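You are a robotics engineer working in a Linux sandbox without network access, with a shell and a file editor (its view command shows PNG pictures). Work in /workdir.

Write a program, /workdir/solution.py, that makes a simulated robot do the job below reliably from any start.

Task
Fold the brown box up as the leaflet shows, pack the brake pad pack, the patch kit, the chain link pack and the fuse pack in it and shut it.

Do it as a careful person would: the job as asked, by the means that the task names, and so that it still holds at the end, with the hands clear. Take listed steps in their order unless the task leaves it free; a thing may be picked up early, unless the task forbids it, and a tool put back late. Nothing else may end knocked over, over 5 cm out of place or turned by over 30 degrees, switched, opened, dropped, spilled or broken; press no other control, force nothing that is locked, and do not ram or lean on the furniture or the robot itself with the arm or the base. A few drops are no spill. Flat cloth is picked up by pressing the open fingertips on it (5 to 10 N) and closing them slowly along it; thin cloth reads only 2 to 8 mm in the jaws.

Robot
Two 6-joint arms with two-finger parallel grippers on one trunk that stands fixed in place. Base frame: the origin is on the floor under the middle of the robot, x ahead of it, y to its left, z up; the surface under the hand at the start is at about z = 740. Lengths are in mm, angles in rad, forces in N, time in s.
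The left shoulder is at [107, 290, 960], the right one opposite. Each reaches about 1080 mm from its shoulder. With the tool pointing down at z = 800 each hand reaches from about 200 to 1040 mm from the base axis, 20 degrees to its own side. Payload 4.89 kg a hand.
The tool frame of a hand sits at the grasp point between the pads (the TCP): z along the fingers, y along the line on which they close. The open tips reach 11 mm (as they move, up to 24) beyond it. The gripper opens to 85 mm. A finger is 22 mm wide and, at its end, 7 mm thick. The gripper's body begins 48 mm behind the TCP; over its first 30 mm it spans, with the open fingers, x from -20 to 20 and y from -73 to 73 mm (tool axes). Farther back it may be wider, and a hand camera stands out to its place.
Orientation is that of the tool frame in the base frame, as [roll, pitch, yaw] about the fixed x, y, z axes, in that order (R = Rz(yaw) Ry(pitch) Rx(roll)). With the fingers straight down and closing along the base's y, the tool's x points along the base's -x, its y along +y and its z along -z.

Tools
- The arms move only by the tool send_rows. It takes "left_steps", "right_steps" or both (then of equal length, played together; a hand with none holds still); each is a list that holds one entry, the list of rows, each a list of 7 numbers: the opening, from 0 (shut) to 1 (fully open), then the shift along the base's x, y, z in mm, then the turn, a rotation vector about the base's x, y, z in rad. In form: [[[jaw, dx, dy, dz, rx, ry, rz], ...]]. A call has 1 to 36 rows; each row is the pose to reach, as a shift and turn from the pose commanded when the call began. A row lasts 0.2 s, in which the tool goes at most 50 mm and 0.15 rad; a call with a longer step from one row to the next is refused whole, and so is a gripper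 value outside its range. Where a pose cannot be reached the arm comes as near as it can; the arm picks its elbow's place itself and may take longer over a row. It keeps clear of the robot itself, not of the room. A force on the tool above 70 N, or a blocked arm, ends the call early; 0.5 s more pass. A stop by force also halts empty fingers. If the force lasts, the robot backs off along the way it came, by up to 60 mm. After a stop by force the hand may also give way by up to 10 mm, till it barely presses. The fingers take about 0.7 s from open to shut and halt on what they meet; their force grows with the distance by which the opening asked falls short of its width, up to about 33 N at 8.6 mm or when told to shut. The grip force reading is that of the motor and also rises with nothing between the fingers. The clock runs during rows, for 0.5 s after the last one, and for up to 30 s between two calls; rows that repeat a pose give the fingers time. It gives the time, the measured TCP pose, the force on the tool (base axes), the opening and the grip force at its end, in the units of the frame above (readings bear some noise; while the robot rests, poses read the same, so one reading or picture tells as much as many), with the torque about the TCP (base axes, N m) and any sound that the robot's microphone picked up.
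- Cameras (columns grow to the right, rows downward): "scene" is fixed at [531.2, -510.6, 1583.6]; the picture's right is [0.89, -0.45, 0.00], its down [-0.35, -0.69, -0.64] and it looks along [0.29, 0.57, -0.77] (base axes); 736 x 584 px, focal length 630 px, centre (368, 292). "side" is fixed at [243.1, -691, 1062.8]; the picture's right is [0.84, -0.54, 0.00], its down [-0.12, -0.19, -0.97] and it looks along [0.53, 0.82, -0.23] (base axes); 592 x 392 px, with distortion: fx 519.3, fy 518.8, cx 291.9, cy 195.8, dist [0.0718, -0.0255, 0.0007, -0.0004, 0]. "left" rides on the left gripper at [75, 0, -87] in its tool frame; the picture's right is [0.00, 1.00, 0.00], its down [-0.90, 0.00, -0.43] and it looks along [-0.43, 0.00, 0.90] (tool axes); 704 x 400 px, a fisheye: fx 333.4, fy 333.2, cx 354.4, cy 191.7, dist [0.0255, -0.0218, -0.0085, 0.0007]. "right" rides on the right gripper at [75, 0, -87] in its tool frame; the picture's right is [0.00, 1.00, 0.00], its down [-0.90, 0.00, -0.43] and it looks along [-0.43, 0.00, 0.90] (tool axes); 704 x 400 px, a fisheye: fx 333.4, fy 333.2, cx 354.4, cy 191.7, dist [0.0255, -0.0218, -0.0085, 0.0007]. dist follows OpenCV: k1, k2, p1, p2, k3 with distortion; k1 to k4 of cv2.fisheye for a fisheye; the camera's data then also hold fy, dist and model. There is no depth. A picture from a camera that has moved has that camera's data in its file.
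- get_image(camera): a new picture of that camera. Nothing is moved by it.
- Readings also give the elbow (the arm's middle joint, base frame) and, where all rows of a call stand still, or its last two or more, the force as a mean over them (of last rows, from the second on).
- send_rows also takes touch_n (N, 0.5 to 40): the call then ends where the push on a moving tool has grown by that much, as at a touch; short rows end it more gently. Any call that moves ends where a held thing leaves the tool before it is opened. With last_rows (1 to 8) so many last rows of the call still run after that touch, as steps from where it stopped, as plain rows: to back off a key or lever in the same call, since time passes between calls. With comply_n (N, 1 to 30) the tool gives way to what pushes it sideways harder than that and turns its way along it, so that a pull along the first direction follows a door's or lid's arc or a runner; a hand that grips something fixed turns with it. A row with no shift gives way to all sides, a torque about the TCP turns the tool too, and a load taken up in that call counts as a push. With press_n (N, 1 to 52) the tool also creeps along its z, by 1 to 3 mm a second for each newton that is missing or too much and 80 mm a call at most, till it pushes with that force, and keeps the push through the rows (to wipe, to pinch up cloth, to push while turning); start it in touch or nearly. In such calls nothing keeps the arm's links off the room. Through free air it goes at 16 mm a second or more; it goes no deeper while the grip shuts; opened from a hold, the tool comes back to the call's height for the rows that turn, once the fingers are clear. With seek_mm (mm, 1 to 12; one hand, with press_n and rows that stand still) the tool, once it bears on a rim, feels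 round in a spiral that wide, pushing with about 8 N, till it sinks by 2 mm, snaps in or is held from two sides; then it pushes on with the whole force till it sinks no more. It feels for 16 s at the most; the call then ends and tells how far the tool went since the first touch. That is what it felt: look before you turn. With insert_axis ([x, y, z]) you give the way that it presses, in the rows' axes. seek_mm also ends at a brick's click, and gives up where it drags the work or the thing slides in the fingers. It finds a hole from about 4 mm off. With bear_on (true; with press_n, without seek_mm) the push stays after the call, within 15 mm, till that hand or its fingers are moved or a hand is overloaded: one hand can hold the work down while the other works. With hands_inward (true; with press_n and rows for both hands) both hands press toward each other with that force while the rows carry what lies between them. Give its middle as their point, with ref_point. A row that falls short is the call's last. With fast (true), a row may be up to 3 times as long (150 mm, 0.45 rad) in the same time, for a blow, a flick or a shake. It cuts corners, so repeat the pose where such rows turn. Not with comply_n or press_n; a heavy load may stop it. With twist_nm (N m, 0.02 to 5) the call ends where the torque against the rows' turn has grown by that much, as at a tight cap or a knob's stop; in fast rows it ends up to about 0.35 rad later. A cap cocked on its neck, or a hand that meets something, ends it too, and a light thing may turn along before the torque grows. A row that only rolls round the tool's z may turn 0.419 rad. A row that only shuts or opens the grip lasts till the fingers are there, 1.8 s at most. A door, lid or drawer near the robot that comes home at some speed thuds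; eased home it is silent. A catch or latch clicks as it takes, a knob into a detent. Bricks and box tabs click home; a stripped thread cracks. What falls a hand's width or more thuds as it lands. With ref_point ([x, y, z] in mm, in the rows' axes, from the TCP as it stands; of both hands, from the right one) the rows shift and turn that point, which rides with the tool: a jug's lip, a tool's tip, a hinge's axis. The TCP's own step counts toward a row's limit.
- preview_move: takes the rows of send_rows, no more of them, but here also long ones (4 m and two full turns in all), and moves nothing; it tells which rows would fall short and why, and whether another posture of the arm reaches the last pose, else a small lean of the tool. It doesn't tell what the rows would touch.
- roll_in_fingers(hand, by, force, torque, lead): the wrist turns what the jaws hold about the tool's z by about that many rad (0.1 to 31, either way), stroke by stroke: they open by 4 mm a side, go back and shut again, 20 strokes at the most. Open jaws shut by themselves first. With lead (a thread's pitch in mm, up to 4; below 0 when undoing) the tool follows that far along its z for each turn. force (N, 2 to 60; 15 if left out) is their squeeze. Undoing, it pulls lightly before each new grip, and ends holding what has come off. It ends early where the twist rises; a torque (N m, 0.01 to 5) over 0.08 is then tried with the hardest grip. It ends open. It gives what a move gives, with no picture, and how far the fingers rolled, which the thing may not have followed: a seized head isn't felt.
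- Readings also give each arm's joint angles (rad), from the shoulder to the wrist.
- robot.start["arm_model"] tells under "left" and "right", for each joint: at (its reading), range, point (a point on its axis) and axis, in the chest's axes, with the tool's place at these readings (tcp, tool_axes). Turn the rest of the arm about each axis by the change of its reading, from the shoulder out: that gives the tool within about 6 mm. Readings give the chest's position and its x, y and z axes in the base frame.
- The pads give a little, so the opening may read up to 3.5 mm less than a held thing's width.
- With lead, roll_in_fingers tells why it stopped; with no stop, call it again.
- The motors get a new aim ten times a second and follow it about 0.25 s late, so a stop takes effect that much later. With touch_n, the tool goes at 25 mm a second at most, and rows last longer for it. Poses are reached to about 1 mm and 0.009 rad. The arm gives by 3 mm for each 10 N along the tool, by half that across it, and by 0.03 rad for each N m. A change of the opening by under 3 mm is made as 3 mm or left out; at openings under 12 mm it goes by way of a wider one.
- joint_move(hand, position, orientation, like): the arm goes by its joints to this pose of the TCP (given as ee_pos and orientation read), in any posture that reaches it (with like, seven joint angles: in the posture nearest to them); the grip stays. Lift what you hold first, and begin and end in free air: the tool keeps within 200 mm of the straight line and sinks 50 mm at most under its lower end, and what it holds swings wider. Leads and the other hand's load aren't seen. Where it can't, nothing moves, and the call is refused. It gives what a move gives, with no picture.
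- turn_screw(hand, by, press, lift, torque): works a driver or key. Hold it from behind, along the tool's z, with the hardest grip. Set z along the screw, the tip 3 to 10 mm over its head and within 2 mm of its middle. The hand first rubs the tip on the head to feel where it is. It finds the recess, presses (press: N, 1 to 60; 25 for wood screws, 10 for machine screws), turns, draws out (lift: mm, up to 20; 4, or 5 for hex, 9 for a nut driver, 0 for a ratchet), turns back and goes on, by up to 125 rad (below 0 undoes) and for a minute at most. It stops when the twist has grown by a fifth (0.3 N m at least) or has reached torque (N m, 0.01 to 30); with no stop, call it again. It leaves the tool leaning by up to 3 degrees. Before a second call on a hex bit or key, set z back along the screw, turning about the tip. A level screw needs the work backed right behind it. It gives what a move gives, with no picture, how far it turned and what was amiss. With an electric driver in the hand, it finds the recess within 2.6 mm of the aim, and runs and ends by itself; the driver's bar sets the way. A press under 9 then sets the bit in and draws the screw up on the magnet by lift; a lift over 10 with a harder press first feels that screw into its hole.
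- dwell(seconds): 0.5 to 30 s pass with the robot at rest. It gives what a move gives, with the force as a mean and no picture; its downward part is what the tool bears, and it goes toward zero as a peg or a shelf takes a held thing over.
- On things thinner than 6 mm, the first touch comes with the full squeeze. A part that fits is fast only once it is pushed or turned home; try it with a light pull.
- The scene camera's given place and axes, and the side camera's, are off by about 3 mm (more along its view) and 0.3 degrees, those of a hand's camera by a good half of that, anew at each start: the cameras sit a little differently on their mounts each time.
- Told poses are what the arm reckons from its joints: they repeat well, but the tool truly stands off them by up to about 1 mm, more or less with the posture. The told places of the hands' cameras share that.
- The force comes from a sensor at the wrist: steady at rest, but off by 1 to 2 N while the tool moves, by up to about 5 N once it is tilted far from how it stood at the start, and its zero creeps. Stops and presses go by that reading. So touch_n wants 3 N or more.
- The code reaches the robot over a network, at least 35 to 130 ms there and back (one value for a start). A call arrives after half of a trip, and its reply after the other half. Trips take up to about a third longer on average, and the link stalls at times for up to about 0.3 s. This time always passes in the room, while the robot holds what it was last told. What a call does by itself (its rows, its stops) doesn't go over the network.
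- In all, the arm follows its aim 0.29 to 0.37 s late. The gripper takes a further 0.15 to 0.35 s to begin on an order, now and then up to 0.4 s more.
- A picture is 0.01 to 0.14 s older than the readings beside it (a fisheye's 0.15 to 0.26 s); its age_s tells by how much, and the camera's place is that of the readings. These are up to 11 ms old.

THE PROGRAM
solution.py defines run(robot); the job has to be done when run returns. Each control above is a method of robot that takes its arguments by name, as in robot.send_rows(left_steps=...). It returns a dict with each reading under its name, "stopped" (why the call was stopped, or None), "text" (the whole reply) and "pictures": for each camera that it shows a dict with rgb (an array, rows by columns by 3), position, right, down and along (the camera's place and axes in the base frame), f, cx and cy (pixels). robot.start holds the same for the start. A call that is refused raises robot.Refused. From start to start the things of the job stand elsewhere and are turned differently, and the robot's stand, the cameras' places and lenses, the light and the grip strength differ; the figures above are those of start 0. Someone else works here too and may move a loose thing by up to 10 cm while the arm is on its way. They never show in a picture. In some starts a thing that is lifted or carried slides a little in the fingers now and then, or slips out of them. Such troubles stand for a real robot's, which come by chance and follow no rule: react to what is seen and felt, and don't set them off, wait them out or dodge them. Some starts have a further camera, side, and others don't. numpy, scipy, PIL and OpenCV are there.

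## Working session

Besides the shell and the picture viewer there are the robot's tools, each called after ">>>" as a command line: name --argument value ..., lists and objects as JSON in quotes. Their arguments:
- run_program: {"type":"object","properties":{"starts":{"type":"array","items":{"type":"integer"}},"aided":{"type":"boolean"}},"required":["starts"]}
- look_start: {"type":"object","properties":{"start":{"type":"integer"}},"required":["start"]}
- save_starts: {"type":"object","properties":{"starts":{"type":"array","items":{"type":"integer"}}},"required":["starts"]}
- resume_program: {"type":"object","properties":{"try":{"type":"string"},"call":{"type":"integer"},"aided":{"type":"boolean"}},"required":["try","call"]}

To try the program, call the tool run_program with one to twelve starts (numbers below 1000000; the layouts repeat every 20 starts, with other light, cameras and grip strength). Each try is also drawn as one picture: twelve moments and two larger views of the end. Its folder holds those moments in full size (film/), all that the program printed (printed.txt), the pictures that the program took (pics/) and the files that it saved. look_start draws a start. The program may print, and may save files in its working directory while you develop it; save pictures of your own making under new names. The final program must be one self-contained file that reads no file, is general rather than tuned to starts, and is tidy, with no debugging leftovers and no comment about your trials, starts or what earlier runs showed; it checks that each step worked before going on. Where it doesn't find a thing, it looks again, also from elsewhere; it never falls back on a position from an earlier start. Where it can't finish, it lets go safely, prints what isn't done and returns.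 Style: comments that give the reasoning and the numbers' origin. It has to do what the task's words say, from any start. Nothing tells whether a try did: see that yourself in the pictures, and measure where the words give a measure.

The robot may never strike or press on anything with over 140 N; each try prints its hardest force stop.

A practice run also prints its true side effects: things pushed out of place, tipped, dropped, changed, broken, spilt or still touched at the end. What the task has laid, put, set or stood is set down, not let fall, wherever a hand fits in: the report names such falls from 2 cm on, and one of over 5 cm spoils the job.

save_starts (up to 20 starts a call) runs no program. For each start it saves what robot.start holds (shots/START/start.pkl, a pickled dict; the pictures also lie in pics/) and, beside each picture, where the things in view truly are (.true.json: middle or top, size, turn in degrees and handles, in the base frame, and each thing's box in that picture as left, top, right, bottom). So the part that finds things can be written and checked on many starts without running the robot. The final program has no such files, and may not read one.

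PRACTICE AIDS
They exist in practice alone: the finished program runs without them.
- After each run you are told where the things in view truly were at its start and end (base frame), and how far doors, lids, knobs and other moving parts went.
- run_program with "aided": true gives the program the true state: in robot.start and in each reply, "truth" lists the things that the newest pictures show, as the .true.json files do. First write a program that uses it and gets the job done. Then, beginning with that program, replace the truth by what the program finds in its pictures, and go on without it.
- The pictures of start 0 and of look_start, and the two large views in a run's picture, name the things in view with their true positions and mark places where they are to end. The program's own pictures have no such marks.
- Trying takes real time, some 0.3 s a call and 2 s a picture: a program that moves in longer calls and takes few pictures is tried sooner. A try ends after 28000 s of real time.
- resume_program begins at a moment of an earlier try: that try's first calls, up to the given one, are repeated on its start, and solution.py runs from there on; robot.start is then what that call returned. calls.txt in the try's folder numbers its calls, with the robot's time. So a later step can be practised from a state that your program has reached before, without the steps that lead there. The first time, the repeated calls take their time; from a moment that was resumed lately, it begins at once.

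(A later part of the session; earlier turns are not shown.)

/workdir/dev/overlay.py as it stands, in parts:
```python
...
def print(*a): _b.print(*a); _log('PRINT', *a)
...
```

View /tmp/s7038.png

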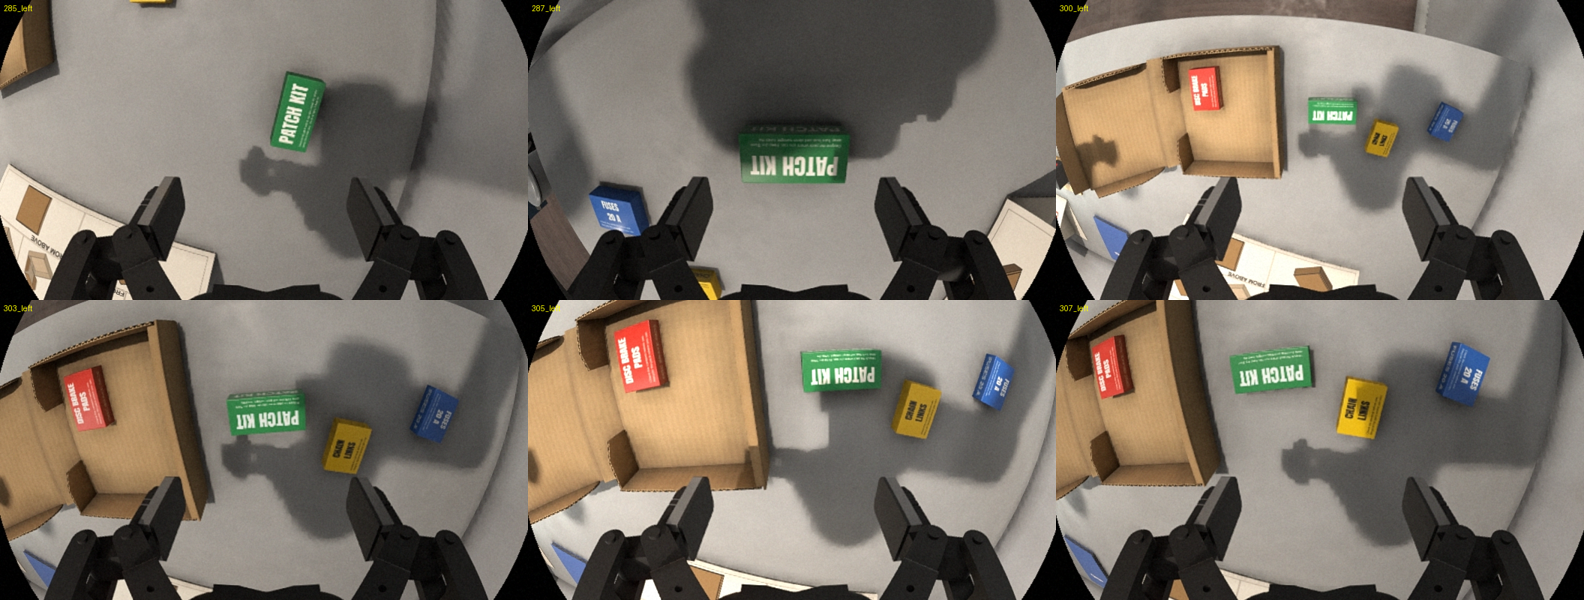

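View /tmp/s7020.png

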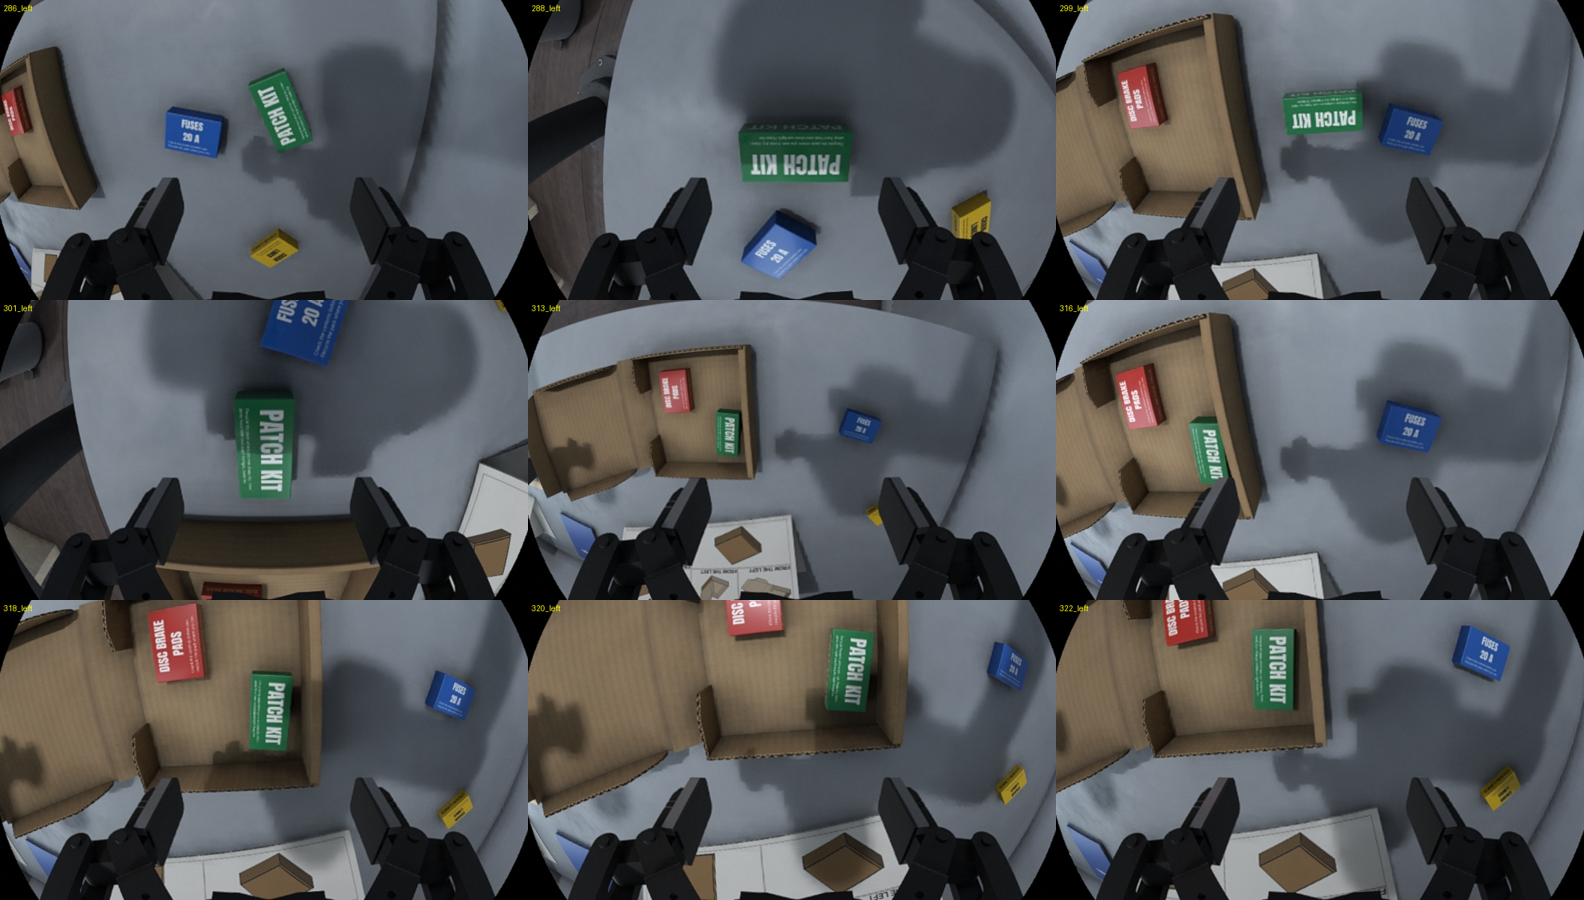

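```bash
cd /workdir && cat > solution.py <<'E'
def run(robot):
    s = robot.start
    print(s['text'][:1500])
    print('stopped:', s['stopped'])
    print({k: s[k] for k in ('t', 'left_ee_pos', 'left_opening', 'left_force', 'left_grip_force')})
E
```

```text
(no output)
```

>>> resume_program --try "056_start7020" --call 259 --aided true

```text
start 7020: the program ran to its end; ended at 721 s after 0 calls; force stops 0; side effects: none; picture: runs/057_start7020/film.png
truly, at the start (base frame, mm): brown box middle [745.0, 79.0, 741.0], turned -173.0 degrees; brake pad pack middle [613.0, 309.0, 750.0], turned 145.0 degrees; brown box inside top [746.0, 77.0, 743.0], turned -173.0 degrees; patch kit middle [689.0, 413.0, 750.0], turned -157.0 degrees; chain link pack middle [881.0, 408.0, 749.0], turned -44.0 degrees; fuse pack middle [710.0, 325.0, 749.0], turned 78.0 degrees; brown box right back ear middle [638.0, -45.0, 741.0], turned to 0.0 degrees (shut 90.0, open 0.0); brown box right lid wing middle [661.0, -153.0, 741.0], turned to 0.0 degrees (shut 90.0, open 0.0); brown box right side middle [625.0, 65.0, 741.0], turned to 0.0 degrees (shut 90.0, open 0.0); brown box back wall middle [758.0, -31.0, 741.0], turned to -0.0 degrees (shut 90.0, open 0.0); brown box lid middle [771.0, -137.0, 741.0], turned to 0.0 degrees (shut 90.0, open 0.0); brown box lid flap middle [783.0, -237.0, 741.0], turned to 0.0 degrees (shut 90.0, open 0.0); brown box right front ear middle [612.0, 177.0, 741.0], turned to -0.0 degrees (shut 90.0, open 0.0); brown box left lid wing middle [881.0, -127.0, 741.0], turned to 0.0 degrees (shut 90.0, open 0.0)
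truly, at the end (base frame, mm): brown box middle [702.0, 72.0, 741.0], turned -176.0 degrees; brake pad pack middle [668.0, 39.0, 753.0], turned -176.0 degrees; brown box inside top [702.0, 70.0, 743.0], turned -176.0 degrees; patch kit middle [734.0, 121.0, 753.0], turned -3.0 degrees; chain link pack middle [881.0, 408.0, 749.0], turned -44.0 degrees; fuse pack middle [710.0, 325.0, 749.0], turned 78.0 degrees; brown box wall top middle [696.0, 155.0, 790.0], turned to 91.1 degrees (shut 90.0, open 0.0); brown box left front ear middle [763.0, 160.0, 766.0], turned to 89.6 degrees (shut 90.0, open 0.0); brown box inner wall middle [696.0, 152.0, 766.0], turned to 88.1 degrees (shut 90.0, open 0.0); brown box front wall middle [696.0, 159.0, 766.0], turned to 89.4 degrees (shut 90.0, open 0.0); brown box left side middle [799.0, 79.0, 766.0], turned to 89.4 degrees (shut 90.0, open 0.0); brown box right front ear middle [629.0, 151.0, 766.0], turned to 89.6 degrees (shut 90.0, open 0.0); brown box lid flap middle [720.0, -180.0, 893.0], turned to 51.7 degrees (shut 90.0, open 0.0); brown box left back ear middle [777.0, -6.0, 766.0], turned to 90.0 degrees (shut 90.0, open 0.0); brown box right side middle [606.0, 65.0, 766.0], turned to 89.4 degrees (shut 90.0, open 0.0); brown box back wall middle [710.0, -33.0, 757.0], turned to 38.6 degrees (shut 90.0, open 0.0)
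truly, parts that move: brown box right back ear turns from 90 (shut) to 0 (open) degrees: 0 at the start, -40 to 151 on the way, 89.2 at the end; brown box right lid wing turns from 90 (shut) to 0 (open) degrees: 0 at the start, 0 to 155 on the way, 91.1 at the end; brown box right side turns from 90 (shut) to 0 (open) degrees: 0 at the start, 0 to 149.6 on the way, 89.4 at the end; brown box back wall turns from 90 (shut) to 0 (open) degrees: -0 at the start, -1.5 to 90 on the way, 38.6 at the end; brown box lid turns from 90 (shut) to 0 (open) degrees: 0 at the start, -0.3 to 0.2 on the way, -0.3 at the end; brown box lid flap turns from 90 (shut) to 0 (open) degrees: 0 at the start, 0 to 108.5 on the way, 51.7 at the end; brown box right front ear turns from 90 (shut) to 0 (open) degrees: -0 at the start, -40 to 152.3 on the way, 89.6 at the end; brown box left lid wing turns from 90 (shut) to 0 (open) degrees: 0 at the start, 0 to 157.7 on the way, 92.8 at the end
t: 720.6
left_ee_pos: [737.3, 110.9, 835.1]
left_orientation: [3.131, -0.002, -3.065]
left_force: [-0.1, 0.4, -0.3]
left_wrist_torque: [-0.06, 0.01, 0.03]
left_opening: 25.2
left_grip_force: 0.1
left_joint angles: [0.25, 0.757, 0.0, 1.325, 2.077, 1.58, 0.328]
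left_elbow: [341.1, 340.9, 1269.0]
right_ee_pos: [702.2, -219.3, 1020.8]
right_orientation: [-3.14, -0.002, -3.075]
right_force: [-0.2, -0.4, 0.3]
right_wrist_torque: [0.08, -0.02, -0.03]
right_opening: 85.2
right_grip_force: 0.0
right_joint angles: [0.103, 0.429, 0.0, 1.358, 1.784, 1.573, 0.035]
right_elbow: [235.1, -395.0, 1347.0]
left joints allow a turn about the tool's z of: [3.316, -2.618]
chest position: [-0.0, 0.3, 960.0]
chest axes: [[1.0, 0.0, 0.0], [0.0, 1.0, 0.0], [0.0, 0.0, 1.0]]
stopped in row 17 (left hand): the held thing left the tool; the commanded pose is now the measured one
stopped: stopped in row 17 (left hand): the held thing left the tool; the commanded pose is now the measured one
{'t': 720.6, 'left_ee_pos': [737.3, 110.9, 835.1], 'left_opening': 25.2, 'left_force': [-0.1, 0.4, -0.3], 'left_grip_force': 0.1}
```

>>> resume_program --try "056_start7038" --call 246 --aided true

```text
start 7038: the program ran to its end; ended at 684 s after 0 calls; force stops 0; side effects: spare patches is still touched; picture: runs/058_start7038/film.png
truly, at the start (base frame, mm): brown box middle [593.0, 42.0, 741.0], turned -173.0 degrees; brake pad pack middle [515.0, 318.0, 750.0], turned -161.0 degrees; brown box inside top [593.0, 41.0, 743.0], turned -173.0 degrees; patch kit middle [741.0, 426.0, 750.0], turned 168.0 degrees; chain link pack middle [602.0, 293.0, 749.0], turned 171.0 degrees; fuse pack middle [562.0, 399.0, 749.0], turned -14.0 degrees; brown box back wall middle [607.0, -68.0, 741.0], turned to -0.0 degrees (shut 90.0, open 0.0); brown box right side middle [473.0, 27.0, 741.0], turned to 0.0 degrees (shut 90.0, open 0.0); brown box right back ear middle [487.0, -83.0, 741.0], turned to 0.0 degrees (shut 90.0, open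 0.0); brown box front wall middle [579.0, 153.0, 741.0], turned to -0.0 degrees (shut 90.0, open 0.0); brown box left side middle [713.0, 58.0, 741.0], turned to 0.0 degrees (shut 90.0, open 0.0); brown box right front ear middle [459.0, 139.0, 741.0], turned to -0.0 degrees (shut 90.0, open 0.0); brown box left back ear middle [727.0, -52.0, 741.0], turned to 0.0 degrees (shut 90.0, open 0.0); brown box wall top middle [575.0, 180.0, 741.0], turned to -0.0 degrees (shut 90.0, open 0.0); brown box lid middle [620.0, -173.0, 741.0], turned to 0.0 degrees (shut 90.0, open 0.0); brown box right lid wing middle [511.0, -190.0, 741.0], turned to 0.0 degrees (shut 90.0, open 0.0)
truly, at the end (base frame, mm): brown box middle [578.0, 44.0, 741.0], turned -175.0 degrees; brake pad pack middle [542.0, 11.0, 753.0], turned -175.0 degrees; brown box inside top [578.0, 42.0, 743.0], turned -175.0 degrees; patch kit middle [564.0, 209.0, 811.0], turned -85.0 degrees; chain link pack middle [602.0, 293.0, 749.0], turned 171.0 degrees; fuse pack middle [562.0, 399.0, 749.0], turned -14.0 degrees; brown box wall top middle [572.0, 127.0, 790.0], turned to 92.6 degrees (shut 90.0, open 0.0); brown box front wall middle [571.0, 131.0, 766.0], turned to 89.4 degrees (shut 90.0, open 0.0); brown box inner wall middle [572.0, 124.0, 766.0], turned to 86.6 degrees (shut 90.0, open 0.0); brown box right front ear middle [505.0, 122.0, 766.0], turned to 89.6 degrees (shut 90.0, open 0.0); brown box left front ear middle [639.0, 133.0, 766.0], turned to 89.6 degrees (shut 90.0, open 0.0); brown box lid flap middle [598.0, -207.0, 895.0], turned to 51.9 degrees (shut 90.0, open 0.0); brown box right side middle [482.0, 36.0, 766.0], turned to 90.0 degrees (shut 90.0, open 0.0); brown box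 left side middle [674.0, 52.0, 766.0], turned to 90.0 degrees (shut 90.0, open 0.0); brown box lid middle [593.0, -144.0, 823.0], turned to -0.2 degrees (shut 90.0, open 0.0); brown box right lid wing middle [501.0, -142.0, 840.0], turned to 91.5 degrees (shut 90.0, open 0.0)
truly, parts that move: brown box back wall turns from 90 (shut) to 0 (open) degrees: -0 at the start, -1.7 to 90.5 on the way, 39 at the end; brown box right side turns from 90 (shut) to 0 (open) degrees: 0 at the start, 0 to 151.5 on the way, 90 at the end; brown box right back ear turns from 90 (shut) to 0 (open) degrees: 0 at the start, -47.2 to 150.8 on the way, 88.8 at the end; brown box front wall turns from 90 (shut) to 0 (open) degrees: -0 at the start, -0.2 to 90.6 on the way, 89.4 at the end; brown box left side turns from 90 (shut) to 0 (open) degrees: 0 at the start, 0 to 151.3 on the way, 90 at the end; brown box right front ear turns from 90 (shut) to 0 (open) degrees: -0 at the start, -47.3 to 150.7 on the way, 89.6 at the end; brown box left back ear turns from 90 (shut) to 0 (open) degrees: 0 at the start, -46.2 to 150.7 on the way, 88.8 at the end; brown box wall top turns from 90 (shut) to 0 (open) degrees: -0 at the start, -1.4 to 95.1 on the way, 92.6 at the end
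t: 684.0
left_ee_pos: [564.9, 208.5, 827.1]
left_orientation: [3.138, -0.087, -3.058]
left_force: [1.9, -0.5, -0.4]
left_wrist_torque: [0.06, 0.29, 0.0]
left_opening: 72.0
left_grip_force: 41.5
left_joint angles: [0.141, 0.41, 0.0, 1.93, 2.255, 1.553, 0.223]
left_elbow: [227.1, 389.0, 1350.1]
right_ee_pos: [582.7, -247.5, 1021.2]
right_orientation: [3.141, 0.003, -3.056]
right_force: [-0.7, 0.1, 0.0]
right_wrist_torque: [0.0, -0.14, -0.03]
right_opening: 85.2
right_grip_force: 0.0
right_joint angles: [0.073, 0.14, 0.0, 1.737, 1.88, 1.571, -0.012]
right_elbow: [118.9, -408.9, 1380.8]
left joints allow a turn about the tool's z of: [3.142, -2.793]
chest position: [-0.1, -0.1, 959.9]
chest axes: [[1.0, 0.0, 0.0], [0.0, 1.0, 0.0], [0.0, 0.0, 1.0]]
stopped: None
{'t': 684.0, 'left_ee_pos': [564.9, 208.5, 827.1], 'left_opening': 72.0, 'left_force': [1.9, -0.5, -0.4], 'left_grip_force': 41.5}
```

```bash
cd /workdir && ./mk final && cmp solution.py /tmp/final_v4.py && cmp solution.py runs/056_start7020/solution.py && echo same
python3 - <<'E'
from PIL import Image, ImageDraw
import glob
runs=sorted(glob.glob('/workdir/runs/056_*'))
s=Image.new('RGB',(4*400,3*318))
for i,r in enumerate(runs):
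    im=Image.open(sorted(glob.glob(r+'/film/*.png'))[-1]).convert('RGB').resize((400,318))
    ImageDraw.Draw(im).text((5,5),r[-4:],fill=(255,255,0))
    s.paste(im,(400*(i%4),318*(i//4)))
s.save('/tmp/ends56.png')
E
grep -l "not in the fingers" runs/04[1369]*/printed.txt runs/050*/printed.txt 2>/dev/null | while read f; do echo $f; grep -n "fingers" $f; done
```

```text
same
runs/041_start100/printed.txt
2:pack the chain link pack: the chain link pack is not in the fingers
3:pack the fuse pack: the fuse pack is not in the fingers
runs/043_start117/printed.txt
1:pack the patch kit: the patch kit is not in the fingers
runs/043_start119/printed.txt
3:pack the chain link pack: the chain link pack is not in the fingers
runs/046_start5033/printed.txt
1:pack the fuse pack: the fuse pack is not in the fingers
runs/050_start6030/printed.txt
1:pack the chain link pack: the chain link pack is not in the fingers
runs/050_start6036/printed.txt
1:pack the chain link pack: the chain link pack is not in the fingers
```

View /tmp/ends56.png

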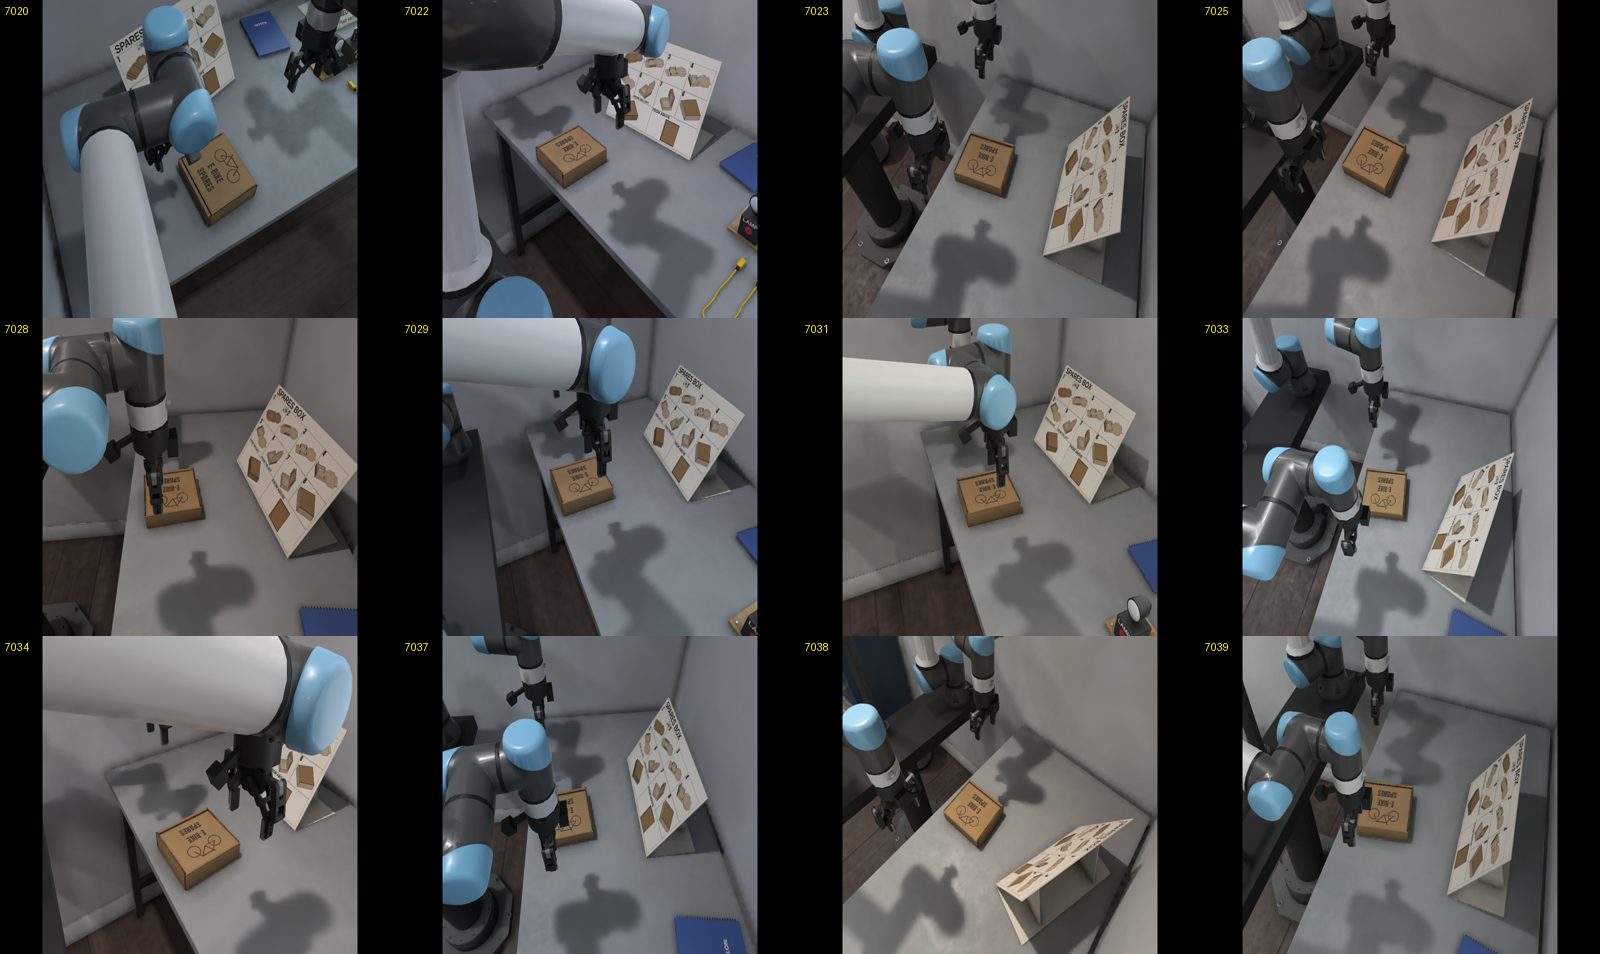

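```bash
cd /workdir && python3 - <<'E'
for r in ['041_start100','043_start117','043_start119','046_start5033','050_start6030','050_start6036','056_start7020','056_start7038']:
    L=[l.split() for l in open(f'runs/{r}/calls.txt')]
    t=[float(l[1]) for l in L]; k=[l[3] for l in L]
    for i in range(200,len(L)-3):
        if k[i]==k[i+1]=='get_image':
            j=i-1
            while k[j]!='get_image': j-=1
            print(r, 'calls',L[j][0],'..',L[i][0], [round(t[m]-t[m-1],1) for m in range(j+1,i)])
E
```

```text
041_start100 calls 287 .. 296 [1.6, 1.6, 3.1, 2.5, 1.4, 0.9, 1.7, 3.2]
041_start100 calls 343 .. 354 [1.6, 1.6, 3.1, 2.5, 1.5, 2.8, 0.9, 0.9, 1.6, 2.7]
043_start117 calls 241 .. 250 [1.7, 1.6, 3.2, 2.7, 1.4, 0.9, 1.8, 4.6]
043_start119 calls 277 .. 282 [1.2, 0.9, 2.6, 2.8]
043_start119 calls 327 .. 338 [1.6, 1.5, 3.2, 2.3, 2.1, 2.3, 0.9, 0.9, 1.5, 2.4]
046_start5033 calls 285 .. 294 [1.6, 1.5, 3.1, 2.8, 1.3, 0.9, 1.7, 3.1]
050_start6030 calls 280 .. 291 [1.8, 1.5, 3.2, 2.4, 2.3, 1.2, 1.0, 1.0, 1.9, 2.4]
050_start6036 calls 257 .. 268 [1.6, 1.5, 3.0, 2.3, 2.2, 1.8, 1.1, 1.0, 1.7, 3.9]
056_start7020 calls 254 .. 265 [1.6, 1.6, 3.1, 2.5, 3.7, 0.9, 0.9, 1.0, 2.6, 2.5]
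056_start7038 calls 241 .. 253 [1.0, 1.5, 3.1, 2.3, 4.5, 1.8, 1.4, 1.3, 0.9, 1.7, 2.1]
```

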